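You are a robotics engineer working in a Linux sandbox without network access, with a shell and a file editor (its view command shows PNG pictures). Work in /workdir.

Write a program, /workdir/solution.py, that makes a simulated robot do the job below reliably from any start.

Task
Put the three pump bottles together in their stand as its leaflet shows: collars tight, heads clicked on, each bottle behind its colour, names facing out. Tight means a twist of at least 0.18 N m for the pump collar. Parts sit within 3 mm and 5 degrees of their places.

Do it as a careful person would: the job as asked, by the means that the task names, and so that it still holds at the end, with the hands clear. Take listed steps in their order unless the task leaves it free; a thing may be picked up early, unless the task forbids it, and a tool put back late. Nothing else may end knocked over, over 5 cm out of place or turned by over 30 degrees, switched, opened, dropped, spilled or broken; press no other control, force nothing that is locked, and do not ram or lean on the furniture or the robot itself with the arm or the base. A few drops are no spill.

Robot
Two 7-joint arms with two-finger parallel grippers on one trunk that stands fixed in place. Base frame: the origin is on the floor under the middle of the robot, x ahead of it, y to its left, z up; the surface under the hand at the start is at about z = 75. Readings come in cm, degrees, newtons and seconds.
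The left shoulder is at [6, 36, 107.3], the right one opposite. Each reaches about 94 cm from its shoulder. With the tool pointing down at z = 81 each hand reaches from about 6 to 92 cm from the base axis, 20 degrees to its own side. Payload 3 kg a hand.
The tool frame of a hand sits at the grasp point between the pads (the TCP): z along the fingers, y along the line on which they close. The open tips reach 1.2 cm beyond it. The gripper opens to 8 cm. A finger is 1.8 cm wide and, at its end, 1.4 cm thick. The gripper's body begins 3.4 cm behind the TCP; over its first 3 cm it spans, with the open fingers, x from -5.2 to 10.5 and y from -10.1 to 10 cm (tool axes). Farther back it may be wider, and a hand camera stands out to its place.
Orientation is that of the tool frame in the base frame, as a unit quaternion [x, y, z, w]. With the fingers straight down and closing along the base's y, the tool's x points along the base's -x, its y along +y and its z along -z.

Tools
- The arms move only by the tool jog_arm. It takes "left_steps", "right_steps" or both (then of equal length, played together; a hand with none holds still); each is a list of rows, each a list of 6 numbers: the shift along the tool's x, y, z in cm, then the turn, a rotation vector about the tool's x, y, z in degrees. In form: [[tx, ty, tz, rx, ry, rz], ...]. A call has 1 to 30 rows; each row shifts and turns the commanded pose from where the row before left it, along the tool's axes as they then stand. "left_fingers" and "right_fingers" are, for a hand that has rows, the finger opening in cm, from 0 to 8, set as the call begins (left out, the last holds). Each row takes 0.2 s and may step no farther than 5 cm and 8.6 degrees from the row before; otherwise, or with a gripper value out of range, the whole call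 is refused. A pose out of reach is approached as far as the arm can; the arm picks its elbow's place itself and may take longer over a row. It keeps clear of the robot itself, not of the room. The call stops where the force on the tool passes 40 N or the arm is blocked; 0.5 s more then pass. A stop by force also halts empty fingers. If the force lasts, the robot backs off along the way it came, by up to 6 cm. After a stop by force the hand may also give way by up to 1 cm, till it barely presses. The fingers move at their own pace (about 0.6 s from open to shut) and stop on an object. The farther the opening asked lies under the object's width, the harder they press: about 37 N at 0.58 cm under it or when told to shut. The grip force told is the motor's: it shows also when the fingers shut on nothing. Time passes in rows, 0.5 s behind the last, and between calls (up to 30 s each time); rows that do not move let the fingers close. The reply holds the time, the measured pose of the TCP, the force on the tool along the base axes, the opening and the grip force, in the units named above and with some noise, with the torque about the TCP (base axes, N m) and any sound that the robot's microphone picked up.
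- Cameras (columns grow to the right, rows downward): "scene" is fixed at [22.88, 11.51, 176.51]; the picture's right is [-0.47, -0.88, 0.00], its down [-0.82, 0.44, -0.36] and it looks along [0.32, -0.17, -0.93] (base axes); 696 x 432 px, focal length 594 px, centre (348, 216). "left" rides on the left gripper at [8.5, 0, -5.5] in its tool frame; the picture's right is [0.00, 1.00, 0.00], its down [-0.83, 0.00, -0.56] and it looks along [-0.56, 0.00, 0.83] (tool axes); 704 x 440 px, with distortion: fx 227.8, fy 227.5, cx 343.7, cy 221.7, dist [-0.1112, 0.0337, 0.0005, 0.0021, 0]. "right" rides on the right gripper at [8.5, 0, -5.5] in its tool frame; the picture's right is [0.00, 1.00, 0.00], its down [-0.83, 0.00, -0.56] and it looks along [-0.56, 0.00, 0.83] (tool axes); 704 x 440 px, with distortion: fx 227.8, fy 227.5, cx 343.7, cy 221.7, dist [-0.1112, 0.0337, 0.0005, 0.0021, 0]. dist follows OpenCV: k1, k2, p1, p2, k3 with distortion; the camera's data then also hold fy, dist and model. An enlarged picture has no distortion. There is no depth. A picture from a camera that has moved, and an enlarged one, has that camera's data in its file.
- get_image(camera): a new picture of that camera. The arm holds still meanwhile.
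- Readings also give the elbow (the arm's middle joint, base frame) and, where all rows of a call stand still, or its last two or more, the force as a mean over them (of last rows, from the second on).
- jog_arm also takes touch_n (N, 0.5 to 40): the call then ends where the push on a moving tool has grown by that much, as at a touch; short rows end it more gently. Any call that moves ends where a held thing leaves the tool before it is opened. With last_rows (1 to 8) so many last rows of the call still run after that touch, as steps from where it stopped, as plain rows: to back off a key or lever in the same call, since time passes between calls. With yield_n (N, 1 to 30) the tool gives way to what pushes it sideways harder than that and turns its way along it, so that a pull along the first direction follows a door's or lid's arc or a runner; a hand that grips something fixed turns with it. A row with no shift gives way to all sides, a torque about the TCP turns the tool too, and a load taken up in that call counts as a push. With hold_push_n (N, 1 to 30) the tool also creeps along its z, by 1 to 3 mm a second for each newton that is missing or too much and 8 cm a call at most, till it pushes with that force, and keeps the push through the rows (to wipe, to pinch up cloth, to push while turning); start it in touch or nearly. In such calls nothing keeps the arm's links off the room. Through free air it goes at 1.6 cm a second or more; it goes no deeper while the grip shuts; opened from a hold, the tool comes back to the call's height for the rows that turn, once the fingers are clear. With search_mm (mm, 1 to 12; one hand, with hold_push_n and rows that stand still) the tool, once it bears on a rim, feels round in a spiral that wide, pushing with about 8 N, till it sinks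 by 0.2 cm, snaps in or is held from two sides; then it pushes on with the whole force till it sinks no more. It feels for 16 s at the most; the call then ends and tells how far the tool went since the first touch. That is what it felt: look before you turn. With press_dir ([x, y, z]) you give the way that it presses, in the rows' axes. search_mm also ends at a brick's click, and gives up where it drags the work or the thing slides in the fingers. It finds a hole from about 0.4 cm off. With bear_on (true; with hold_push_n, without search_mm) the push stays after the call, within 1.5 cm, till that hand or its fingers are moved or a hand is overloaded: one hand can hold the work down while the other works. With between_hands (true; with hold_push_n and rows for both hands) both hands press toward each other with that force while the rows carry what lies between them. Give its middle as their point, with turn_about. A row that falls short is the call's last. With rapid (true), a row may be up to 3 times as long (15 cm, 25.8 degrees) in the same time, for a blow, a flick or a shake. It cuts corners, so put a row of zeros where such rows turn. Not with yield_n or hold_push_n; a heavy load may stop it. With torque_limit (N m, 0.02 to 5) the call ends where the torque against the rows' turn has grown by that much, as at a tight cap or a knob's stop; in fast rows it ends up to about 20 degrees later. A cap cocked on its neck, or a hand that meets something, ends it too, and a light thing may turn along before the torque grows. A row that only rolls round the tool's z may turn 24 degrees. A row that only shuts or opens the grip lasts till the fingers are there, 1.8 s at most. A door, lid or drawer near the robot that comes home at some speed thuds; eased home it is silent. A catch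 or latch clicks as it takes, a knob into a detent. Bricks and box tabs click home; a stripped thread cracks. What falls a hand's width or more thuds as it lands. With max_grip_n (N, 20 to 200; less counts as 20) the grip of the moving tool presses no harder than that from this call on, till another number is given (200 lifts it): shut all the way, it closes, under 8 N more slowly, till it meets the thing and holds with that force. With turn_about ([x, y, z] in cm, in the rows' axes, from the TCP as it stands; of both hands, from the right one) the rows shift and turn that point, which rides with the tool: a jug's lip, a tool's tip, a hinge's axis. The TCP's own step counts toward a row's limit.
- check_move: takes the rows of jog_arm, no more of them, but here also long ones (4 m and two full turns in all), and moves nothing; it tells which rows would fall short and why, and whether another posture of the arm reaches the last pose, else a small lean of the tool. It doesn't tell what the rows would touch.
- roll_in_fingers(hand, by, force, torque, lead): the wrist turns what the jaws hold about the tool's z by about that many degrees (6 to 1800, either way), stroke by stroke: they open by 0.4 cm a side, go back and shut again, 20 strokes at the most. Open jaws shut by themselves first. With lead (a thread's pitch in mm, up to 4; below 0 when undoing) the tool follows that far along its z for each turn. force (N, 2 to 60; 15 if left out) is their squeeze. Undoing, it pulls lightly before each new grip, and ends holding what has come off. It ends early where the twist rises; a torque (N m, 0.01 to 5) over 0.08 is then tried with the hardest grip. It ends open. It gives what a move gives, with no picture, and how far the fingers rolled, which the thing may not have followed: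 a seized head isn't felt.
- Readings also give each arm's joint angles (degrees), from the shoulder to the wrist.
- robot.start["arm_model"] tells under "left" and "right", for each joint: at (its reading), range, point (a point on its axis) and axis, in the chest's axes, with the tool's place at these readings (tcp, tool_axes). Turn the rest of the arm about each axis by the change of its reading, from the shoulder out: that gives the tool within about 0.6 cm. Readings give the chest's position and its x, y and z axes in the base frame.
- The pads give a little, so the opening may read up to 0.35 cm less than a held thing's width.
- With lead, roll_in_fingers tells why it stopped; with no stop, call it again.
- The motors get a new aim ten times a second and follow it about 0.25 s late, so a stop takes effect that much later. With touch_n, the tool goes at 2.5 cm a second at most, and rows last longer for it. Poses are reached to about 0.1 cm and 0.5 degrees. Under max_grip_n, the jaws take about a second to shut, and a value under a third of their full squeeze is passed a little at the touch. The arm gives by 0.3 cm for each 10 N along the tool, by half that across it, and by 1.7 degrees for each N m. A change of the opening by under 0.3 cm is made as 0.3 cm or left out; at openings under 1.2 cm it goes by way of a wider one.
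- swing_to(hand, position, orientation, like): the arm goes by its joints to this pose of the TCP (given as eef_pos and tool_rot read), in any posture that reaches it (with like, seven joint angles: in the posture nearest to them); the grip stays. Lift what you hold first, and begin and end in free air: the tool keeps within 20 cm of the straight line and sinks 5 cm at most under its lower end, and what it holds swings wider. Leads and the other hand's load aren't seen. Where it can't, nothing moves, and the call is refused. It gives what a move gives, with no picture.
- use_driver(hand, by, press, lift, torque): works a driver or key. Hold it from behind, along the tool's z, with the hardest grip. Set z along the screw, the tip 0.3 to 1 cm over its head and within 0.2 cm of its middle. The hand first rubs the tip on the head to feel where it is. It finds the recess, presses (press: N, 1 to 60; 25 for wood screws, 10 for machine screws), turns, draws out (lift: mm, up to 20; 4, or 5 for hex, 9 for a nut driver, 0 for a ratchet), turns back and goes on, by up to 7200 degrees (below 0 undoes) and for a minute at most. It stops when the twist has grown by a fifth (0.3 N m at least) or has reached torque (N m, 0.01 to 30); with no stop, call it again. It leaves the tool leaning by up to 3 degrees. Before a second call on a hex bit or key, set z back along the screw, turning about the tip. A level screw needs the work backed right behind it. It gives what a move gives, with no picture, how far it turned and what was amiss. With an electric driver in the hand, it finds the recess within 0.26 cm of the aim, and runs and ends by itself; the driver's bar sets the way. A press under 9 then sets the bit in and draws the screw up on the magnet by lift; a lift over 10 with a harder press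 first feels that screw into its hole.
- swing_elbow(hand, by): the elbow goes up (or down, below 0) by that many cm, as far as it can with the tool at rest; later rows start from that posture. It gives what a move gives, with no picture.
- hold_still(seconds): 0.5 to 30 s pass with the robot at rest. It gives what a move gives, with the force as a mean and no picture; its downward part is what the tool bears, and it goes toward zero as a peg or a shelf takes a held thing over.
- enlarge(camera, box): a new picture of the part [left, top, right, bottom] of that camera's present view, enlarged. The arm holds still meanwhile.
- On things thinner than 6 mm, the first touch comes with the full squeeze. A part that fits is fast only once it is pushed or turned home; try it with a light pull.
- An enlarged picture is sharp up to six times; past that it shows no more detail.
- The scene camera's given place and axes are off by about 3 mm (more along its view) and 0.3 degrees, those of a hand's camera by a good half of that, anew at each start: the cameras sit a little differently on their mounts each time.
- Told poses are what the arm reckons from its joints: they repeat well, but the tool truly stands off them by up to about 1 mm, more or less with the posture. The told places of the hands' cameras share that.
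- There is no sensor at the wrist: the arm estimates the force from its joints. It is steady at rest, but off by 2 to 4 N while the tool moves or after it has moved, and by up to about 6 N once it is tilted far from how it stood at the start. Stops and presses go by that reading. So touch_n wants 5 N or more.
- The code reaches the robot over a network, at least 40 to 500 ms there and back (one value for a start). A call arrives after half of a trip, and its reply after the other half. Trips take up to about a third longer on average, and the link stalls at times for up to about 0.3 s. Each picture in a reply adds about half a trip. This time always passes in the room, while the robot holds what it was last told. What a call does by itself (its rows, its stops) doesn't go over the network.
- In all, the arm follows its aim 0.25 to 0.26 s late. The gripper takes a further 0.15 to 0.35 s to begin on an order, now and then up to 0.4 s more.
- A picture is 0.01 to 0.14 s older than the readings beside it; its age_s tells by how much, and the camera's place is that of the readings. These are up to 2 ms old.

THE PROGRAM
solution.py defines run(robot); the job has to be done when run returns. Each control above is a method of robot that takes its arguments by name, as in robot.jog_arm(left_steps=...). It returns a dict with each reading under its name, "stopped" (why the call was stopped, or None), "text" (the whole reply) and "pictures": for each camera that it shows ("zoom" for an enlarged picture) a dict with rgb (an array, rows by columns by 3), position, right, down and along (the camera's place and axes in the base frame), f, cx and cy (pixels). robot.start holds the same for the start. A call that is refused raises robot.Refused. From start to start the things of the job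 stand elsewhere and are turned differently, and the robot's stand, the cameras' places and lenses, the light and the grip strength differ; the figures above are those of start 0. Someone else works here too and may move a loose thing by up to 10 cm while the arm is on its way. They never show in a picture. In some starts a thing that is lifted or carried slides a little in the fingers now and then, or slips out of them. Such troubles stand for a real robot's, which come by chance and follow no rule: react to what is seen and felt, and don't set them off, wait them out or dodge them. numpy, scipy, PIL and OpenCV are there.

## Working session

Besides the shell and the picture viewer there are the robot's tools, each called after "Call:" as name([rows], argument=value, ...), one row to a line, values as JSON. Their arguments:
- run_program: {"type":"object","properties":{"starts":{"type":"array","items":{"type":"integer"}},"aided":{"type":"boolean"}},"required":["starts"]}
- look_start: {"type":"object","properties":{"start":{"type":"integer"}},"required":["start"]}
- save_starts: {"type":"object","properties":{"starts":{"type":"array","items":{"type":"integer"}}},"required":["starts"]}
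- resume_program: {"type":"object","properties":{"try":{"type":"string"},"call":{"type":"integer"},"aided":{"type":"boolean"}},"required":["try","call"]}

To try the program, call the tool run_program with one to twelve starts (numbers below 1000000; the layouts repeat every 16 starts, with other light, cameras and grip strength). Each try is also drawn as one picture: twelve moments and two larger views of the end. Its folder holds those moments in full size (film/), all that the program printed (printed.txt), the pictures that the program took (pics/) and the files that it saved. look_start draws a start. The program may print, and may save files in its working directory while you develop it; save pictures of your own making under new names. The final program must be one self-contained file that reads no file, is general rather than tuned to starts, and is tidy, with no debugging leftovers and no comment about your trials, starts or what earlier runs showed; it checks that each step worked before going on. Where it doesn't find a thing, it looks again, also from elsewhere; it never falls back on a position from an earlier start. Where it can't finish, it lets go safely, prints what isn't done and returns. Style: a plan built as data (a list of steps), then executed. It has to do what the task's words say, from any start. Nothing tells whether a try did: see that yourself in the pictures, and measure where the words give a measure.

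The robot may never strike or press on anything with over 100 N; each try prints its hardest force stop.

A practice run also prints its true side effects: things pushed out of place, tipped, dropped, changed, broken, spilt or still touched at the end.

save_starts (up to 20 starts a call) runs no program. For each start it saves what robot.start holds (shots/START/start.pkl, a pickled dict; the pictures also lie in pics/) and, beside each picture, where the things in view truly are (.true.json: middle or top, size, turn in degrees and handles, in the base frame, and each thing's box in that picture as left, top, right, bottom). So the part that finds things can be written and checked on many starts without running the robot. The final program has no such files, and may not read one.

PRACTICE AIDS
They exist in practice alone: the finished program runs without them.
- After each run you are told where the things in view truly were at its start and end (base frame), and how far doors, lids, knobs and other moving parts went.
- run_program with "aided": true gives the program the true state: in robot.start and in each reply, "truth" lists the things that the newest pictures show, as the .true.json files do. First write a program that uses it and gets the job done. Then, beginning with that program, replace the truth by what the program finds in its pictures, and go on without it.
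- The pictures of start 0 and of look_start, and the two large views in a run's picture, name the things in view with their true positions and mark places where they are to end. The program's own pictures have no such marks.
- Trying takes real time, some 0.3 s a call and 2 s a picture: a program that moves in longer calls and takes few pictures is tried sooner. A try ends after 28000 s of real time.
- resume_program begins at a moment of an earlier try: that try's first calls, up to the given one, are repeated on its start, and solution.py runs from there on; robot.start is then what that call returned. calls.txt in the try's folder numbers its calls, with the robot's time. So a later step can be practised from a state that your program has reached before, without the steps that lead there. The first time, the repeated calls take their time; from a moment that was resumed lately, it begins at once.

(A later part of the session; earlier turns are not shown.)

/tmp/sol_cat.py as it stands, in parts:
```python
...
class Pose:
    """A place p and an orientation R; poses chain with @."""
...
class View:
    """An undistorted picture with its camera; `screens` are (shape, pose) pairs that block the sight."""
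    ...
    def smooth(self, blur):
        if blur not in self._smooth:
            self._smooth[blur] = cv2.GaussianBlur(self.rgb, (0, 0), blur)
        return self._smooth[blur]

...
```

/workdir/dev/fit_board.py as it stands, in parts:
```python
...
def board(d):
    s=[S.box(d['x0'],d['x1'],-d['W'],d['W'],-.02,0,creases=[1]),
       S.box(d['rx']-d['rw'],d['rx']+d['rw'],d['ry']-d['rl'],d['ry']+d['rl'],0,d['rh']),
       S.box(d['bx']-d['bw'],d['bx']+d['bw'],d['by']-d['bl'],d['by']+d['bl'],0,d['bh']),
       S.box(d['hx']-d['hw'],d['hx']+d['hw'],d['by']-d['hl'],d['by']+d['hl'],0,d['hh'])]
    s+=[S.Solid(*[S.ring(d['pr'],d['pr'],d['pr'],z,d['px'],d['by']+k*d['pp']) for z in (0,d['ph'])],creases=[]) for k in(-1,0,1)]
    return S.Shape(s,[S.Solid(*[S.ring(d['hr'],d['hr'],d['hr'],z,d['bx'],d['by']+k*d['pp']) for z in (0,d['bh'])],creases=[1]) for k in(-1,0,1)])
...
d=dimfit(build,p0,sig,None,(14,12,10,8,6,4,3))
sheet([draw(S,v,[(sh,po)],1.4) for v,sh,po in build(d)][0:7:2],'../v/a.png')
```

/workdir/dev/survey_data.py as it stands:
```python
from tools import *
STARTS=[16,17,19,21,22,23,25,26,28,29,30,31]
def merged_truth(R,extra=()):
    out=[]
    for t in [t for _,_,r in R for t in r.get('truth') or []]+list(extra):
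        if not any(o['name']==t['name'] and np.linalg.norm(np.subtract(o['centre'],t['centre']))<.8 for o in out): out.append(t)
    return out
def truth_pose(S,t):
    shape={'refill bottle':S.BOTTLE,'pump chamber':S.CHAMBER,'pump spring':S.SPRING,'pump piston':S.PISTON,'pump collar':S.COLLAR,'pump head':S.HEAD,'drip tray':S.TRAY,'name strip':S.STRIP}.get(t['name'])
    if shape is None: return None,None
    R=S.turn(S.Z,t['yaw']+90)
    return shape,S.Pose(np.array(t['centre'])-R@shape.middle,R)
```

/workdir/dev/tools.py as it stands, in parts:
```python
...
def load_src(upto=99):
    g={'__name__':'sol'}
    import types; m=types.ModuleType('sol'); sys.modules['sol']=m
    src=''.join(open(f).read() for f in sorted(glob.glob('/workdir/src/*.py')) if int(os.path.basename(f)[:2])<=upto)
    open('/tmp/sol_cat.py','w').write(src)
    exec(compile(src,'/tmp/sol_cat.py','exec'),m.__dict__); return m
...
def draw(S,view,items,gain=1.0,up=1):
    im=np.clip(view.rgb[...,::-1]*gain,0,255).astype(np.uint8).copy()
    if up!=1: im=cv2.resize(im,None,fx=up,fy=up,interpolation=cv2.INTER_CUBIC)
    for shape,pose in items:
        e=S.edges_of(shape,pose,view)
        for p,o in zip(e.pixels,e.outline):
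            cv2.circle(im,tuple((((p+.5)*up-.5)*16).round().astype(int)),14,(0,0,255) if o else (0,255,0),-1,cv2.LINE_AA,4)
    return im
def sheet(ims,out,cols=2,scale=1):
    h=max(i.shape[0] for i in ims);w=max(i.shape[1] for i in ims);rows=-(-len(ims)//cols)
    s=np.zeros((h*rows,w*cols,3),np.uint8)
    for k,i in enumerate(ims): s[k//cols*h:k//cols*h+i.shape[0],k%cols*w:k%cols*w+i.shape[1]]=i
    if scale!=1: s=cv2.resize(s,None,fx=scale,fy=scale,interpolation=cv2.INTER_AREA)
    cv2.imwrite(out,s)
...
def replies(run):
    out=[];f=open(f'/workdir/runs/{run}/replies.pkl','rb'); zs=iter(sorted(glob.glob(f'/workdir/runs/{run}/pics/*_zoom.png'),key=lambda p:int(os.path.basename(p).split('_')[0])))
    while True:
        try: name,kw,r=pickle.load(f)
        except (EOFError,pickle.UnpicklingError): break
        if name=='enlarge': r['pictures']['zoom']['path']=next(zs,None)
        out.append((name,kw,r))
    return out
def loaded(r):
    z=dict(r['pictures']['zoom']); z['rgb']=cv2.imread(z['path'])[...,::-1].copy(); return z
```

```bash
cd /workdir/dev && python3 - <<'E'
from survey_data import *
S=load_src()
ims=[]
for k,x0,ys,i in ((16,66,-9,5),(26,56,-4,5),(28,61,-4,11)):
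    R=replies(f'018_start{k}'); T=merged_truth(R); board=S.Pose((x0-10.5,ys,76.2))
    v=S.View(loaded(R[i][2]))
    ims.append(draw(S,v,[(S.BOARD,board),(S.FIXTURES,board),(S.STAND,board@S.Pose((8.26,0,0)))],1.4))
    L=np.log(v.smooth(1.0)+4); F=np.dstack([L[...,2]-L[...,0],L[...,1]-(L[...,0]+L[...,2])/2])
    ims.append(np.clip(np.dstack([128+200*(F[...,0]+.3),128+400*F[...,1],128-200*(F[...,0]+.3)]),0,255).astype(np.uint8))
sheet(ims,'../v/a.png',2)
E
```

```text
(no output)
```

View /workdir/v/a.png

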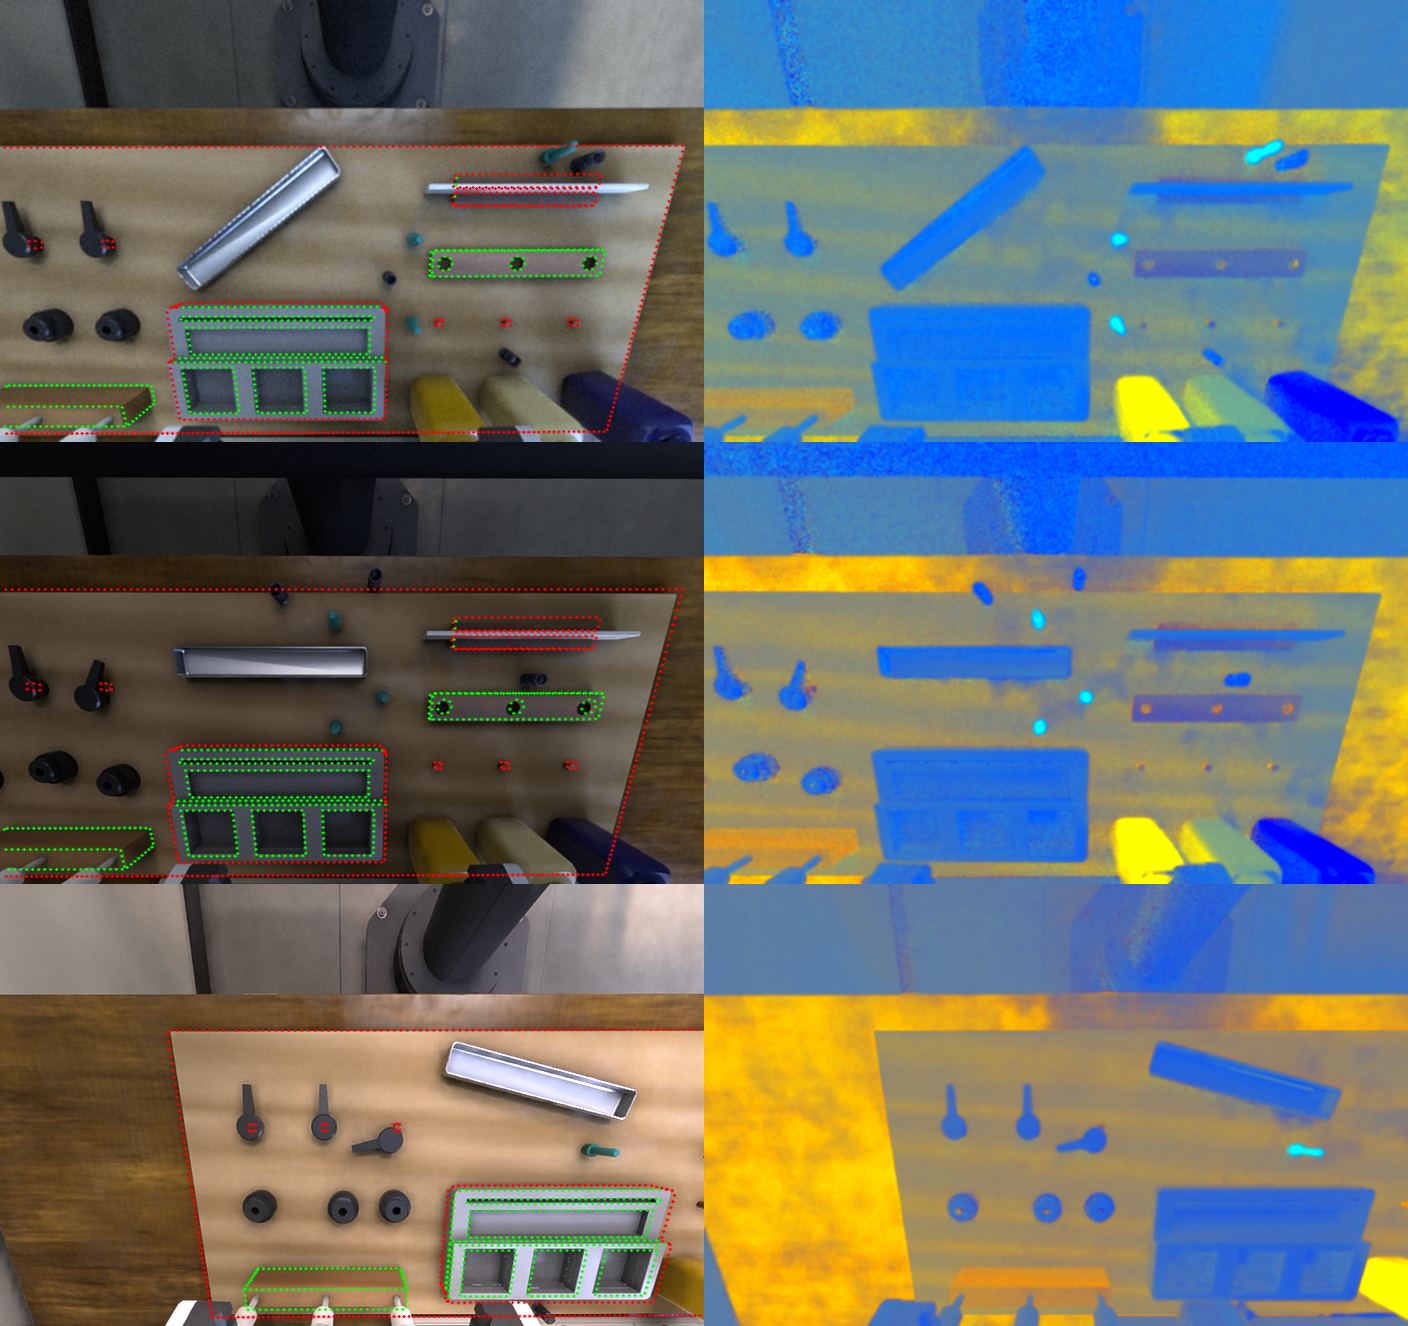

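```bash
cd /workdir && ls runs | head -30; for f in runs/0{09,10,11,12,13}_*/log.txt; do echo == $f; grep -n -i -E "roll|twist|snap" $f | cut -c1-420 | head -6; done; cat dev/e5.py | head -50
```

```text
002_start4
003_start8
004_start0
005_start0
006_start8
007_start8
008_start2
009_start2
010_start2
011_start2
012_start2
013_start8
014_start2
015_start2
016_start2
017_start0
018_start16
018_start17
018_start19
018_start21
018_start22
018_start23
018_start25
018_start26
018_start28
018_start29
018_start30
018_start31
== runs/009_start2/log.txt
4:r 134.3 roll p [58.71  3.41 91.12] f [ 0.1  1.4 -0.6] tq [0.05, 0.1, -0.02] w 5.21 0.0  fingers rolled: 180.0 | strokes: 3
6:fingers rolled: 180.0
9:r 153.1 roll p [58.78  3.33 90.96] f [-0.8  2.9  0.2] tq [-0.28, 0.0, -0.05] w 5.21 0.1  fingers rolled: 180.0 | strokes: 3
11:fingers rolled: 180.0
14:r 172.0 roll p [58.75  3.32 90.83] f [0.3 2.7 0.4] tq [-0.21, 0.04, -0.12] w 5.21 0.1  fingers rolled: 180.0 | strokes: 3
16:fingers rolled: 180.0
== runs/010_start2/log.txt
== runs/011_start2/log.txt
== runs/012_start2/log.txt
24:[58.83  3.53 94.58] [-0.7  1.6 13.1] heard: snap [('piston', [58.9, 3.5, 91.4], 70.0, 4), ('p head', [57.6, 3.6, 93.6], -90.0, 1)]
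== runs/013_start8/log.txt
def run(robot):
    r=robot.hold_still(seconds=.5); robot.start.update(r)
    R=Arm(robot,'right'); L=Arm(robot,'left')
    R.go([48,-12,104],ori(0,0),fingers=8)
    R.go([43.5,-13,92],ori(-82,45)); R.zoom([42.3,-1.3,77],2); R.zoom([43.4,-9,77],6)
    R.go([43.5,-13,84],ori(-82,55)); R.zoom([42.3,-1.3,77],1.6); R.zoom([43.4,-9,77],4)
    R.go([43.5,-13,92],ori(-82,45));R.go([45,-5,88],ori(8,10)); R.zoom([42.3,-1.3,77],1.6); R.zoom([43.4,-9,77],5)
    R.go([46,-4,88],ori(0,-15)); R.zoom([54,-4,78],1.6); R.zoom([52,-12,78],5)
    R.go([53,-15,90],ori(-90,50)); R.zoom([53,-4,78],1.6); R.zoom([52,-12,78],5)
    R.go([50,-24,105],ori(0,0))
    L.go([40,21,90],ori(0,0),fingers=8); L.zoom([38.5,21,77.6],1.6); L.zoom([38.5,29,77.6],5)
    L.go([39,33,88],ori(90,50)); L.zoom([38.5,21,77.6],1.6); L.zoom([38.5,29,77.6],5)
```

```bash
cd /workdir && python3 - <<'E'
import pickle,numpy as np
np.set_printoptions(precision=2,suppress=True)
for k in (0,5):
    r=pickle.load(open(f'shots/{k}/start.pkl','rb'))
    print({a:b for a,b in r['pictures']['left'].items() if a!='rgb'})
    print(r['chest position'],r['chest axes'])
m=r['arm_model']['left']; print(m)
E
```

```text
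{'position': array([ 47.28,  23.88, 110.19]), 'right': array([-0.,  1.,  0.]), 'down': array([ 0.83, -0.  ,  0.56]), 'along': array([ 0.56,  0.  , -0.83]), 'f': 227.8, 'cx': 343.7, 'cy': 221.7, 'fy': 227.5, 'dist': array([-0.11,  0.03,  0.  ,  0.  ,  0.  ]), 'model': 'radial', 'age_s': 0.042}
[0.01, -0.0, 107.32] [[1.0, -0.0002, 0.0], [0.0002, 1.0, 0.0], [0.0, 0.0, 1.0]]
{'position': array([ 42.92,  38.81, 106.56]), 'right': array([-0.,  1.,  0.]), 'down': array([ 0.83, -0.  ,  0.56]), 'along': array([ 0.56,  0.  , -0.83]), 'f': 227.8, 'cx': 343.7, 'cy': 221.7, 'fy': 227.5, 'dist': array([-0.11,  0.03,  0.  ,  0.  ,  0.  ]), 'model': 'radial', 'age_s': 0.088}
[-0.02, -0.01, 107.28] [[1.0, 0.0, 0.0], [0.0, 1.0, 0.0], [0.0, 0.0, 1.0]]
{'at': [-2.53, -11.23, -1.07, 140.8, -0.27, 50.44, -3.41], 'range': [[-164.0, 164.0], [-99.0, 99.0], [-164.0, 164.0], [6.0, 174.0], [-164.0, 164.0], [-33.0, 179.0], [-209.0, 119.0]], 'point': [[6.0, 36.0, 0.0], [6.0, 36.0, 0.0], [-0.15, 35.73, 31.0], [7.93, 36.24, 32.6], [42.72, 38.35, 14.49], [42.72, 38.35, 14.49], [51.5, 38.87, 3.79]], 'axis': [[0.0, 0.0, -1.0], [-0.0441, 0.999, 0.0], [0.1945, 0.0086, -0.9809], [-0.0624, 0.998, -0.0036], [-0.7694, -0.0458, 0.6371], [-0.0594, 0.9982, 0.0], [0.0003, 0.0, 1.0]], 'slides': [False, False, False, False, False, False, False], 'tcp': [51.5, 38.87, -6.21], 'tool_axes': [[-1.0, 0.0001, 0.0003], [0.0001, 1.0, 0.0], [-0.0003, 0.0, -1.0]]}
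```

```bash
cd /workdir && for k in 010 011 012; do echo == $k; cut -c1-260 runs/${k}_start2/log.txt | head -34; done; tail -32 runs/012_start2/solution.py
```

```text
== 010
r 193.7 go [58.75  3.4  90.6 ] err [0.03 0.02 0.01] rot 0.3 p [58.78  3.42 90.61] f [-1.4  1.8 -0.5] tq [-0.12, -0.16, -0.07] w 5.21 0.0  
r 195.5 grip 0 p [58.76  3.47 90.59] f [-0.8  0.7 -0.5] tq [0.03, -0.11, -0.08] w 3.4 28.2  
0 yaw 28.0 [-0.05, -0.04, -0.06] [-0.5  1.3  0.3] None  [-94.0, -94.0] [58.6, -11.5]
1 yaw 26.2 [-0.2, -0.09, 0.02] [-1.1  1.6  0.2] None  [-94.0, -96.0] [58.6, -11.5]
2 yaw 24.4 [-0.12, -0.05, 0.05] [-0.3  1.1 -0.1] None  [-94.0, -98.0] [58.6, -11.5]
3 yaw 22.1 [-0.15, -0.2, 0.09] [-2.   1.9  1. ] None  [-94.0, -100.0] [58.6, -11.5]
4 yaw 20.0 [-0.23, -0.2, 0.12] [-2.2  2.   1.5] None  [-95.0, -102.0] [58.6, -11.5]
5 yaw 18.2 [-0.2, 0.02, 0.14] [0.1 1.4 0. ] None  [-95.0, -104.0] [58.6, -11.5]
6 yaw 16.4 [-0.16, 0.1, 0.16] [ 0.5  1.  -0.5] None  [-95.0, -106.0] [58.6, -11.5]
7 yaw 14.8 [-0.16, -0.05, 0.22] [-0.4  0.9  0. ] None  [-95.0, -107.0] [58.6, -11.5]
8 yaw 12.6 [-0.19, 0.14, 0.26] [1.  0.9 0.4] None  [-95.0, -108.0] [58.6, -11.5]
9 yaw 10.7 [-0.1, 0.05, 0.23] [-0.6 -0.1  0.4] None  [-95.0, -108.0] [58.6, -11.5]
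10 yaw 8.3 [-0.04, 0.11, 0.22] [ 0.1 -0.4  1.1] None  [-95.0, -108.0] [58.6, -11.5]
11 yaw 6.7 [-0.37, 0.06, 0.22] [1.4 0.5 1.5] None  [-95.0, -109.0] [58.6, -11.5]
12 yaw 4.5 [-0.1, -0.08, 0.14] [-0.2  0.5  0.7] None  [-95.0, -109.0] [58.6, -11.5]
13 yaw 2.5 [-0.13, 0.03, 0.17] [0.7 0.7 0.6] None  [-95.0, -109.0] [58.6, -11.5]
14 yaw 0.3 [-0.15, 0.03, 0.07] [ 0.   0.8 -0.1] None  [-95.0, -109.0] [58.6, -11.5]
15 yaw -1.6 [-0.35, -0.09, 0.16] [-0.5  1.9  1. ] None  [-95.0, -109.0] [58.6, -11.5]
16 yaw -3.6 [-0.22, -0.01, 0.23] [0.4 1.2 0. ] None  [-95.0, -109.0] [58.6, -11.5]
17 yaw -5.3 [-0.36, -0.13, 0.23] [0.1 0.3 1. ] None  [-95.0, -109.0] [58.6, -11.5]
18 yaw -7.5 [-0.12, 0.07, 0.3] [ 1.2  1.  -1.3] None  [-95.0, -110.0] [58.6, -11.5]
19 yaw -9.3 [-0.17, 0.15, 0.39] [ 1.4  1.  -1.1] None  [-95.0, -111.0] [58.6, -11.5]
20 yaw -11.4 [-0.21, 0.06, 0.42] [ 0.6 -1.2 -0.4] None  [-95.0, -112.0] [58.6, -11.5]
21 yaw -13.3 [-0.26, 0.08, 0.39] [-2.1 -0.2  0.2] None  [-95.0, -112.0] [58.6, -11.5]
22 yaw -15.2 [-0.26, -0.08, 0.31] [-1.4  1.6 -0.4] None  [-95.0, -112.0] [58.6, -11.5]
23 yaw -17.2 [0.02, -0.07, 0.34] [-1.9  0.3  0.5] None  [-95.0, -112.0] [58.6, -11.5]
24 yaw -19.3 [0.05, 0.07, 0.32] [-0.5 -0.3  0.3] None  [-95.0, -113.0] [58.6, -11.5]
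25 yaw -21.5 [0.03, 0.08, 0.28] [-0.4 -0.4  0.8] None  [-95.0, -113.0] [58.6, -11.5]
26 yaw -23.4 [-0.07, 0.14, 0.28] [ 0.4 -1.3  1.1] None  [-95.0, -113.0] [58.6, -11.5]
27 yaw -25.4 [-0.21, -0.01, 0.24] [-0.7  0.4  0.8] None  [-95.0, -113.0] [58.6, -11.5]
28 yaw -27.4 [-0.07, -0.09, 0.2] [-0.7  0.1  0.2] None  [-95.0, -113.0] [58.6, -11.5]
29 yaw -29.5 [0.03, -0.04, 0.26] [-0.7 -0.3  0.5] None  [-95.0, -113.0] [58.6, -11.5]
30 yaw -31.6 [-0.18, -0.09, 0.22] [-1.   1.1  0.1] None  [-95.0, -113.0] [58.6, -11.5]
31 yaw -33.6 [-0.25, -0.07, 0.2] [-0.6  1.6 -0.1] None  [-95.0, -113.0] [58.6, -11.5]
== 011
r 240.9 grip 4.4 p [58.7   3.44 90.6 ] f [-0.4  1.   0. ] tq [-0.09, 0.0, 0.04] w 4.43 0.0  
    [('bottle', [58.7, 3.4, 83.2], -94.0, 0), ('piston', [58.7, 3.4, 91.5], 65.0, 1), ('collar', [58.7, 3.4, 89.6], -113.0, 0)]
r 242.8 go [58.8  3.5 90.6] err [ 0.09 -0.03  0.04] rot 0.4 p [58.89  3.47 90.64] f [0.5 2.1 0.3] tq [-0.19, 0.12, -0.05] w 4.43 0.1  
r 244.6 grip 0 p [58.84  3.47 90.6 ] f [-0.3  2.   0.3] tq [-0.25, 0.06, -0.06] w 3.36 27.9  
r 245.4 go [58.8  3.5 90.6] err [ 0.05 -0.04  0.  ] rot 0.5 p [58.85  3.46 90.6 ] f [-0.7  1.9  0.4] tq [-0.21, -0.03, 0.01] w 3.36 28.1  
r 246.7 grip 4.4 p [58.85  3.47 90.6 ] f [-0.6  2.   0.3] tq [-0.22, 0.0, -0.01] w 4.35 0.0  
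r 248.5 go [58.8  3.5 98. ] err [ 0.1  -0.03 -0.02] rot 0.6 p [58.9   3.47 97.98] f [-0.2  2.8 -0.2] tq [-0.27, 0.04, -0.05] w 4.35 0.0  
    [('bottle', [58.7, 3.4, 83.2], -89.0, 0), ('piston', [58.7, 3.4, 91.5], 71.0, 1), ('collar', [58.7, 3.4, 89.6], -107.0, 0)]
r 251.6 go [ 42.1 -21.5  98. ] err [-0.13  0.15 -0.18] rot 0.6 p [ 41.97 -21.35  97.82] f [ 0.3  1.8 -0.3] tq [-0.29, 0.04, -0.02] w 3.95 0.1  
r 253.6 go [ 42.1 -21.5  85. ] err [-0.15  0.17 -0.14] rot 0.6 p [ 41.95 -21.33  84.86] f [-1.7  1.6  0.6] tq [-0.21, -0.18, 0.02] w 3.95 0.1  
r 255.0 go [ 42.1 -21.5  78.3] err [-0.2   0.13 -0.15] rot 0.7 p [ 41.9  -21.37  78.15] f [0.1 1.5 0.4] tq [-0.13, -0.03, -0.02] w 3.95 0.0  
r 256.4 grip 0 p [ 41.55 -21.5   78.12] f [-8.7 -2.5  3.7] tq [-0.17, 0.1, -0.13] w 0.87 27.9  
r 258.1 go [ 42.1 -21.5  98. ] err [-0.22  0.08 -0.07] rot 0.6 p [ 41.88 -21.42  97.93] f [ 0.5  2.  -0.2] tq [-0.36, 0.08, -0.06] w 0.87 27.9  
     pump head [42.6, -21.4, 97.1] -91.0 3 [96.0, 98.3]
     pump head [42.2, -29.0, 77.2] -90.0 0 [76.2, 78.3]
r 260.4 go [58.8  3.5 98. ] err [ 0.02  0.04 -0.03] rot 0.5 p [58.82  3.54 97.97] f [-0.6  0.7  0.3] tq [-0.01, -0.11, -0.07] w 0.87 28.4  
r 261.3 go [58.8  3.5 96.3] err [ 0.04 -0.   -0.05] rot 0.6 p [58.84  3.5  96.25] f [0.  1.3 0.7] tq [-0.17, 0.06, 0.08] w 0.87 27.9  
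    [('bottle', [58.7, 3.4, 83.2], -89.0, 0), ('piston', [58.8, 3.4, 91.5], 71.0, 1), ('collar', [58.7, 3.4, 89.6], -107.0, 0), ('p head', [59.5, 3.5, 95.5], -91.0, 3)]
r 262.8 0 p [58.87  3.46 96.17] f [0.5 0.9 0.5] tq [-0.07, 0.09, 0.13] w 0.87 28.3  
    [('bottle', [58.7, 3.4, 83.2], -89.0, 0), ('piston', [58.8, 3.4, 91.5], 71.0, 1), ('collar', [58.7, 3.4, 89.6], -107.0, 0), ('p head', [59.5, 3.5, 95.4], -91.0, 3)]
r 264.1 1 p [58.88  3.46 95.97] f [0.5 2.  1. ] tq [-0.16, 0.07, 0.11] w 0.87 28.0  
    [('bottle', [58.7, 3.4, 83.2], -89.0, 0), ('piston', [58.8, 3.4, 91.5], 71.0, 1), ('collar', [58.7, 3.4, 89.6], -107.0, 0), ('p head', [59.5, 3.5, 95.2], -91.0, 3)]
r 265.4 2 p [58.88  3.48 95.85] f [0.5 1.9 0.7] tq [-0.13, 0.09, 0.06] w 0.87 28.0  
    [('bottle', [58.7, 3.4, 83.2], -89.0, 0), ('piston', [58.8, 3.4, 91.5], 71.0, 1), ('collar', [58.7, 3.4, 89.6], -107.0, 0), ('p head', [59.5, 3.5, 95.1], -91.0, 3)]
r 266.6 3 p [58.87  3.5  95.74] f [0.2 1.7 2. ] tq [-0.1, 0.08, 0.07] w 0.87 27.7  
    [('bottle', [58.7, 3.4, 83.2], -89.0, 0), ('piston', [58.8, 3.4, 91.5], 71.0, 1), ('collar', [58.7, 3.4, 89.6], -107.0, 0), ('p head', [59.5, 3.6, 94.9], -91.0, 2)]
r 267.9 4 p [58.85  3.5  95.53] f [0.8 1.6 1.9] tq [-0.14, 0.1, 0.07] w 0.87 28.3  
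    [('bottle', [58.7, 3.4, 83.2], -89.0, 0), ('piston', [58.8, 3.4, 91.5], 71.0, 1), ('collar', [58.7, 3.4, 89.6], -107.0, 0), ('p head', [59.5, 3.6, 94.7], -91.0, 2)]
r 269.2 5 p [58.86  3.49 95.42] f [-0.4  1.1  1.1] tq [-0.04, -0.03, 0.05] w 0.87 27.4  
    [('bottle', [58.7, 3.4, 83.2], -89.0, 0), ('piston', [58.8, 3.4, 91.5], 71.0, 1), ('collar', [58.7, 3.4, 89.6], -107.0, 0), ('p head', [59.5, 3.6, 94.6], -91.0, 2)]
r 270.4 6 p [58.87  3.49 95.21] f [0.1 1.7 0.4] tq [-0.17, 0.04, 0.02] w 0.87 28.0  
    [('bottle', [58.7, 3.4, 83.2], -89.0, 0), ('piston', [58.8, 3.4, 91.5], 71.0, 1), ('collar', [58.7, 3.4, 89.6], -107.0, 0), ('p head', [59.5, 3.6, 94.4], -91.0, 2)]
r 271.7 7 p [58.86  3.49 95.11] f [-0.1  1.2 -0.2] tq [-0.08, 0.03, 0.04] w 0.87 28.0  
    [('bottle', [58.7, 3.4, 83.2], -89.0, 0), ('piston', [58.8, 3.4, 91.5], 71.0, 1), ('collar', [58.7, 3.4, 89.6], -107.0, 0), ('p head', [59.5, 3.6, 94.3], -91.0, 2)]
== 012
r 252.0 go [ 43.5 -21.5  98. ] err [-0.08  0.04 -0.15] rot 0.0 p [ 43.42 -21.46  97.85] f [ 1.   1.2 -0.7] tq [-0.16, 0.15, 0.03] w 3.95 0.0  
r 253.3 go [ 43.5 -21.5  85. ] err [-0.05  0.04 -0.02] rot 0.2 p [ 43.45 -21.46  84.98] f [-0.3  2.2  0. ] tq [-0.26, 0.0, 0.0] w 3.95 0.1  
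r 254.6 go [ 43.5 -21.5  78.3] err [-0.12  0.03 -0.01] rot 0.3 p [ 43.38 -21.47  78.29] f [-0.7  2.2 -0.4] tq [-0.21, -0.04, 0.03] w 3.95 0.1  
r 255.9 grip 0 p [ 43.38 -21.5   78.27] f [-1.   2.4 -0.3] tq [-0.26, -0.05, 0.07] w 2.49 28.1  
r 257.6 go [ 43.5 -21.5  98. ] err [-0.01 -0.05 -0.01] rot 0.3 p [ 43.49 -21.55  97.99] f [0.4 2.1 0.4] tq [-0.15, 0.11, -0.09] w 2.49 28.2  
     pump head [42.3, -21.4, 97.0] -90.0 1 [95.9, 98.1]
     pump head [42.1, -29.0, 77.2] -90.0 0 [76.2, 78.3]
r 260.6 go [58.8   3.45 98.  ] err [-0.06 -0.1   0.03] rot 0.3 p [58.74  3.35 98.03] f [-0.5  1.5  0. ] tq [-0.11, -0.02, -0.13] w 2.49 28.0  
r 262.3 go [58.8   3.45 96.  ] err [-0.06  0.01  0.  ] rot 0.3 p [58.74  3.46 96.  ] f [-0.2  2.  -0.1] tq [-0.26, 0.03, -0.03] w 2.49 28.1  
[('piston', [58.7, 3.4, 91.5], 71.0, 1), ('p head', [57.5, 3.6, 95.0], -90.0, 1)]
[58.77  3.45 95.91] [0.8 1.5 0.4]  [('piston', [58.7, 3.4, 91.5], 71.0, 1), ('p head', [57.5, 3.6, 94.9], -90.0, 1)]
[58.76  3.48 95.74] [0.8 1.4 0.8]  [('piston', [58.7, 3.4, 91.5], 71.0, 1), ('p head', [57.5, 3.6, 94.7], -90.0, 1)]
[58.78  3.48 95.62] [0.2 1.2 0.5]  [('piston', [58.8, 3.4, 91.5], 71.0, 1), ('p head', [57.5, 3.6, 94.6], -90.0, 1)]
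[58.76  3.49 95.52] [0.7 2.6 2.5]  [('piston', [58.8, 3.5, 91.5], 70.0, 2), ('p head', [57.5, 3.6, 94.5], -90.0, 1)]
[58.77  3.49 95.43] [1.  2.  3.5]  [('piston', [58.8, 3.5, 91.5], 70.0, 2), ('p head', [57.5, 3.6, 94.4], -90.0, 1)]
[58.78  3.5  95.36] [0.9 2.5 5. ]  [('piston', [58.8, 3.5, 91.5], 70.0, 3), ('p head', [57.5, 3.6, 94.3], -90.0, 1)]
[58.81  3.52 95.26] [-0.1  2.4  6. ]  [('piston', [58.9, 3.5, 91.5], 70.0, 3), ('p head', [57.6, 3.6, 94.2], -90.0, 1)]
[58.78  3.5  95.21] [0.2 2.9 7. ]  [('piston', [58.8, 3.5, 91.5], 70.0, 3), ('p head', [57.5, 3.6, 94.2], -90.0, 1)]
[58.82  3.51 95.14] [-0.5  3.8  9.1]  [('piston', [58.9, 3.5, 91.5], 70.0, 4), ('p head', [57.6, 3.6, 94.1], -90.0, 1)]
[58.81  3.52 95.11] [0.3 2.9 9.7]  [('piston', [58.9, 3.5, 91.5], 70.0, 4), ('p head', [57.6, 3.6, 94.1], -90.0, 1)]
[58.81  3.53 95.06] [-0.7  1.8 10.7]  [('piston', [58.9, 3.5, 91.5], 70.0, 4), ('p head', [57.6, 3.6, 94.0], -90.0, 1)]
[58.84  3.53 94.99] [-1.4  2.2 13.7]  [('piston', [58.9, 3.5, 91.4], 70.0, 5), ('p head', [57.6, 3.6, 94.0], -90.0, 1)]
[58.86  3.56 94.95] [-1.7  1.9 15.4]  [('piston', [58.9, 3.6, 91.4], 70.0, 5), ('p head', [57.6, 3.7, 93.9], -90.0, 1)]
[58.83  3.53 94.58] [-0.7  1.6 13.1] heard: snap [('piston', [58.9, 3.5, 91.4], 70.0, 4), ('p head', [57.6, 3.6, 93.6], -90.0, 1)]
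[58.84  3.55 94.57] [-1.3  1.3 15.4]  [('piston', [58.9, 3.5, 91.4], 70.0, 4), ('p head', [57.6, 3.6, 93.6], -90.0, 1)]
[58.85  3.57 94.57] [-1.6  0.8 17.1]  [('piston', [58.9, 3.6, 91.4], 70.0, 4), ('p head', [57.6, 3.7, 93.6], -90.0, 1)]
[58.89  3.57 94.56] [-2.8  1.3 20.3]  [('piston', [58.9, 3.6, 91.4], 70.0, 4), ('p head', [57.6, 3.7, 93.6], -90.0, 1)]
[58.87  3.58 94.56] [-2.3  0.8 21.8]  [('piston', [58.9, 3.6, 91.4], 70.0, 4), ('p head', [57.6, 3.7, 93.6], -90.0, 1)]
[58.89  3.57 94.55] [-3.1  1.1 25.1]  [('piston', [58.9, 3.6, 91.4], 70.0, 4), ('p head', [57.6, 3.7, 93.6], -90.0, 1)]
[58.9   3.61 94.54] [-2.5 -0.3 26.5]  [('piston', [58.9, 3.6, 91.4], 70.0, 5), ('p head', [57.7, 3.7, 93.6], -90.0, 0)]
[59.    3.64 94.48] [-2.7  1.3 28.6]  [('piston', [58.9, 3.6, 91.4], 70.0, 5), ('p head', [57.7, 3.7, 93.6], -90.0, 3)]
[58.99  3.64 94.47] [-2.4  1.5 29.9]  [('piston', [58.9, 3.6, 91.4], 70.0, 5), ('p head', [57.7, 3.7, 93.6], -90.0, 3)]
r 293.0 grip 4 p [59.01  3.63 94.53] f [0.5 0.7 0.4] tq [0.0, 0.13, 0.0] w 4.01 0.0  
r 294.0 go [58.89  3.57 99.  ] err [-0.13 -0.06 -1.12] rot 0.4 p [58.76  3.51 97.88] f [-0.1  2.2  0.1] tq [-0.16, 0.06, 0.06] w 4.01 0.1  
    def go(s,p,R=None,fingers=None,step=4.5,say=True,**kw):
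        p=np.array(p,float); R=s.cR if R is None else R
        rows=s.rows(p,R,step)
        for i in range(0,len(rows),30):
            r=s.jog(rows[i:i+30],fingers,**kw)
            if r['stopped']: break
        if say or r['stopped'] or np.linalg.norm(s.p-p)>.2: s.say(f'go {p} err {s.p-p} rot {np.degrees(Rot.from_matrix(s.R@R.T).magnitude()):.1f}')
        return r
    def up(s,z,**kw): return s.go([*s.cp[:2],z],**kw)
    def grip(s,w,**kw):
        r=s.jog([[0]*6],w,**kw); s.say(f'grip {w}'); return r
    def zoom(s,pt,k=6):
        c=np.array([8.5,0,-5.5]); v=s.R.T@(np.array(pt)-s.p)-c
        x=v[1];y=v@[-.8279,0,-.5608];z=v@[-.5608,0,.8279]
        x/=z;y/=z;r2=x*x+y*y;d=1-.1112*r2+.0337*r2*r2
        u=343.7+227.8*x*d;w=221.7+227.5*y*d
        u=np.clip(u,352/k,704-352/k);w=np.clip(w,220/k,440-220/k)
        return s.robot.enlarge(camera=s.side,box=[round(u-352/k),round(w-220/k),round(u+352/k),round(w+220/k)])
def szoom(robot,cam,pt,k=6):
    v=np.array(pt)-cam['position']; z=v@cam['along']; u=cam['cx']+cam['f']*(v@cam['right'])/z; w=cam['cy']+cam['f']*(v@cam['down'])/z
    u=np.clip(u,348/k,696-348/k);w=np.clip(w,216/k,432-216/k)
    return robot.enlarge(camera='scene',box=[round(u-348/k),round(w-216/k),round(u+348/k),round(w+216/k)])
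def at(r): return [(x['name'][-6:],x['centre'],x['yaw'],x['tilt']) for x in r['truth'] if abs(x['centre'][0]-58.8)<2 and abs(x['centre'][1]-3.5)<1 and x['name'][-4:] in ('head','ston')]
def run(robot):
    r=robot.hold_still(seconds=.5); robot.start.update(r)
    R=Arm(robot,'right'); B=[58.8,3.45]
    R.go([43.5,-21.5,98],ori(),fingers=4); R.up(85); R.zoom([42,-21.5,78],4); R.up(78.3); R.grip(0); R.up(98); show(R.zoom(R.p-[0,0,1],4),'head')
    R.go([*B,98]); R.up(96.0); print(at(R.zoom(R.p-[0,0,1],4)))
    for k in range(22):
        R.jog([[0,0,.15,0,0,0]]+[[0]*6]*2); print(R.p,R.f,extra(R.r),at(R.r))
        if R.f[2]>30: break
    R.grip(4); R.up(99);  print(at(R.zoom([*B,93],4))); robot.get_image(camera='scene')
```

```bash
cd /workdir && cut -c1-300 runs/009_start2/log.txt | grep -v -E "^(time|left|right|chest)" | head -30; tail -12 runs/009_start2/solution.py; tail -5 runs/009_start2/calls.txt | cut -c1-250; tail -14 runs/010_start2/solution.py
```

```text
r 113.5 grip 4.4 p [58.92  3.43 90.54] f [-0.4  1.9  0.6] tq [-0.24, 0.03, 0.14] w 4.43 0.0  
r 114.4 go [58.8  3.5 91.2] err [ 0.    0.01 -0.08] rot 0.0 p [58.8   3.51 91.12] f [ 0.4  0.4 -0.7] tq [0.04, 0.1, -0.04] w 4.43 0.0  
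r 116.2 grip 0 p [58.75  3.52 91.2 ] f [-0.2  0.3  0. ] tq [0.01, 0.04, -0.03] w 3.38 28.0  
r 134.3 roll p [58.71  3.41 91.12] f [ 0.1  1.4 -0.6] tq [0.05, 0.1, -0.02] w 5.21 0.0  fingers rolled: 180.0 | strokes: 3
: [[1.0, 0.0, 0.0], [0.0, 1.0, 0.0], [0.0, 0.0, 1.0]]
fingers rolled: 180.0
strokes: 3 [37.0, 29.1, -0.2, 102.2, 0.0, 48.2, 36.9]
[([58.7, 3.4, 83.2], -93.0, 0, [77.0, 89.4]), ([58.7, 3.3, 84.3], -92.0, 0, [78.0, 90.6]), ([58.8, 3.3, 87.9], 125.0, 0, [86.4, 89.4]), ([58.7, 3.3, 91.5], 70.0, 1, [89.4, 93.6]), ([58.7, 3.4, 90.0], 87.0, 0, [88.7, 91.4])]
r 153.1 roll p [58.78  3.33 90.96] f [-0.8  2.9  0.2] tq [-0.28, 0.0, -0.05] w 5.21 0.1  fingers rolled: 180.0 | strokes: 3
: [[1.0, 0.0, 0.0], [0.0, 1.0, 0.0], [0.0, 0.0, 1.0]]
fingers rolled: 180.0
strokes: 3 [36.9, 29.2, -0.3, 102.5, 0.4, 47.8, 36.8]
[([58.7, 3.4, 83.2], -94.0, 0, [77.0, 89.4]), ([58.7, 3.4, 84.3], -93.0, 0, [78.0, 90.6]), ([58.8, 3.4, 87.9], 124.0, 0, [86.4, 89.4]), ([58.7, 3.4, 91.5], 69.0, 1, [89.4, 93.6]), ([58.7, 3.4, 89.9], -92.0, 0, [88.5, 91.3])]
r 172.0 roll p [58.75  3.32 90.83] f [0.3 2.7 0.4] tq [-0.21, 0.04, -0.12] w 5.21 0.1  fingers rolled: 180.0 | strokes: 3
: [[1.0, 0.0, 0.0], [0.0, 1.0, 0.0], [0.0, 0.0, 1.0]]
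fingers rolled: 180.0
strokes: 3 [36.7, 29.1, 0.0, 102.7, 0.4, 47.3, 36.6]
[([58.7, 3.4, 83.2], -94.0, 0, [77.0, 89.4]), ([58.7, 3.4, 84.3], -93.0, 0, [78.0, 90.6]), ([58.8, 3.3, 87.9], 123.0, 0, [86.4, 89.4]), ([58.7, 3.4, 91.5], 69.0, 1, [89.4, 93.6]), ([58.7, 3.4, 89.7], 88.0, 0, [88.3, 91.1])]
r 190.8 roll p [58.71  3.21 90.66] f [1.4 1.8 0.1] tq [-0.04, 0.26, -0.01] w 5.21 0.1  fingers rolled: 180.0 | strokes: 3
: [[1.0, 0.0, 0.0], [0.0, 1.0, 0.0], [0.0, 0.0, 1.0]]
fingers rolled: 180.0
strokes: 3 [36.0, 29.0, 0.6, 103.3, 0.0, 46.6, 36.8]
[([58.7, 3.4, 83.2], -94.0, 0, [77.0, 89.4]), ([58.7, 3.4, 84.3], -93.0, 0, [78.0, 90.6]), ([58.8, 3.4, 87.9], 123.0, 0, [86.4, 89.4]), ([58.7, 3.4, 91.5], 68.0, 1, [89.4, 93.6]), ([58.7, 3.4, 89.6], -92.0, 0, [88.2, 90.9])]
r 205.1 roll p [58.69  3.2  90.66] f [0.  1.8 0.4] tq [-0.23, 0.04, -0.07] w 5.22 0.1 the twist at the wrist rose to the torque asked for fingers rolled: 18.0 | strokes: 2 | stopped: the twist at the wrist rose to the torque asked for
: [[1.0, 0.0, 0.0], [0.0, 1.0, 0.0], [0.0, 0.0, 1.0]]
fingers rolled: 18.0
strokes: 2
stopped: the twist at the wrist rose to the torque asked for [40.3, 29.1, -4.1, 103.3, 3.2, 46.8, 64.2]
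[([58.7, 3.4, 83.2], -94.0, 0, [77.0, 89.4]), ([58.7, 3.4, 84.3], -93.0, 0, [78.0, 90.6]), ([58.8, 3.5, 87.9], 123.0, 0, [86.4, 89.4]), ([58.7, 3.4, 91.5], 69.0, 1, [89.4, 93.6]), ([58.7, 3.4, 89.6], -103.0, 0, [88.2, 90.9])]
def szoom(robot,cam,pt,k=6):
    v=np.array(pt)-cam['position']; z=v@cam['along']; u=cam['cx']+cam['f']*(v@cam['right'])/z; w=cam['cy']+cam['f']*(v@cam['down'])/z
    u=np.clip(u,348/k,696-348/k);w=np.clip(w,216/k,432-216/k)
    return robot.enlarge(camera='scene',box=[round(u-348/k),round(w-216/k),round(u+348/k),round(w+216/k)])
def run(robot):
    r=robot.hold_still(seconds=.5); robot.start.update(r)
    R=Arm(robot,'right'); 
    R.grip(4.4); R.go([58.8,3.5,91.2]); R.grip(0)
    for k in range(5):
        r=R.take(robot.roll_in_fingers(hand='right',by=180,force=25,torque=.25,lead=3)); R.sync(); R.say('roll'); print(r['text'].split('chest axes')[1], R.q)
        t=robot.get_image(camera='scene')['truth']
        print([(x['centre'],x['yaw'],x['tilt'],x['foot_top_z']) for x in t if abs(x['centre'][0]-58.8)<1 and abs(x['centre'][1]-3.5)<1])
82 172.2 s get_image
83 190.8 s roll_in_fingers
84 191.0 s get_image
85 205.1 s roll_in_fingers
86 205.2 s get_image
        u=np.clip(u,352/k,704-352/k);w=np.clip(w,220/k,440-220/k)
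        return s.robot.enlarge(camera=s.side,box=[round(u-352/k),round(w-220/k),round(u+352/k),round(w+220/k)])
def szoom(robot,cam,pt,k=6):
    v=np.array(pt)-cam['position']; z=v@cam['along']; u=cam['cx']+cam['f']*(v@cam['right'])/z; w=cam['cy']+cam['f']*(v@cam['down'])/z
    u=np.clip(u,348/k,696-348/k);w=np.clip(w,216/k,432-216/k)
    return robot.enlarge(camera='scene',box=[round(u-348/k),round(w-216/k),round(u+348/k),round(w+216/k)])
def run(robot):
    r=robot.hold_still(seconds=.5); robot.start.update(r)
    R=Arm(robot,'right'); 
    R.go([58.75,3.4,90.6],ori(30)); R.grip(0)
    for k in range(34):
        R.jog([[0,0,0,0,0,2]]+[[0]*6]*2)
        t=R.r['truth']
        print(k,'yaw',round(np.degrees(np.arctan2(-R.R[0,1],R.R[1,1])),1),R.r['right_torque'],R.f,R.r['stopped'],extra(R.r),[(x['yaw']) for x in t if abs(x['centre'][0]-58.8)<1 and abs(x['centre'][1]-3.5)<1 and x['name'][-3:] in('tle','lar')],[x['centre'][:2] for x in t if 'bottle' in x['name']][2])
```

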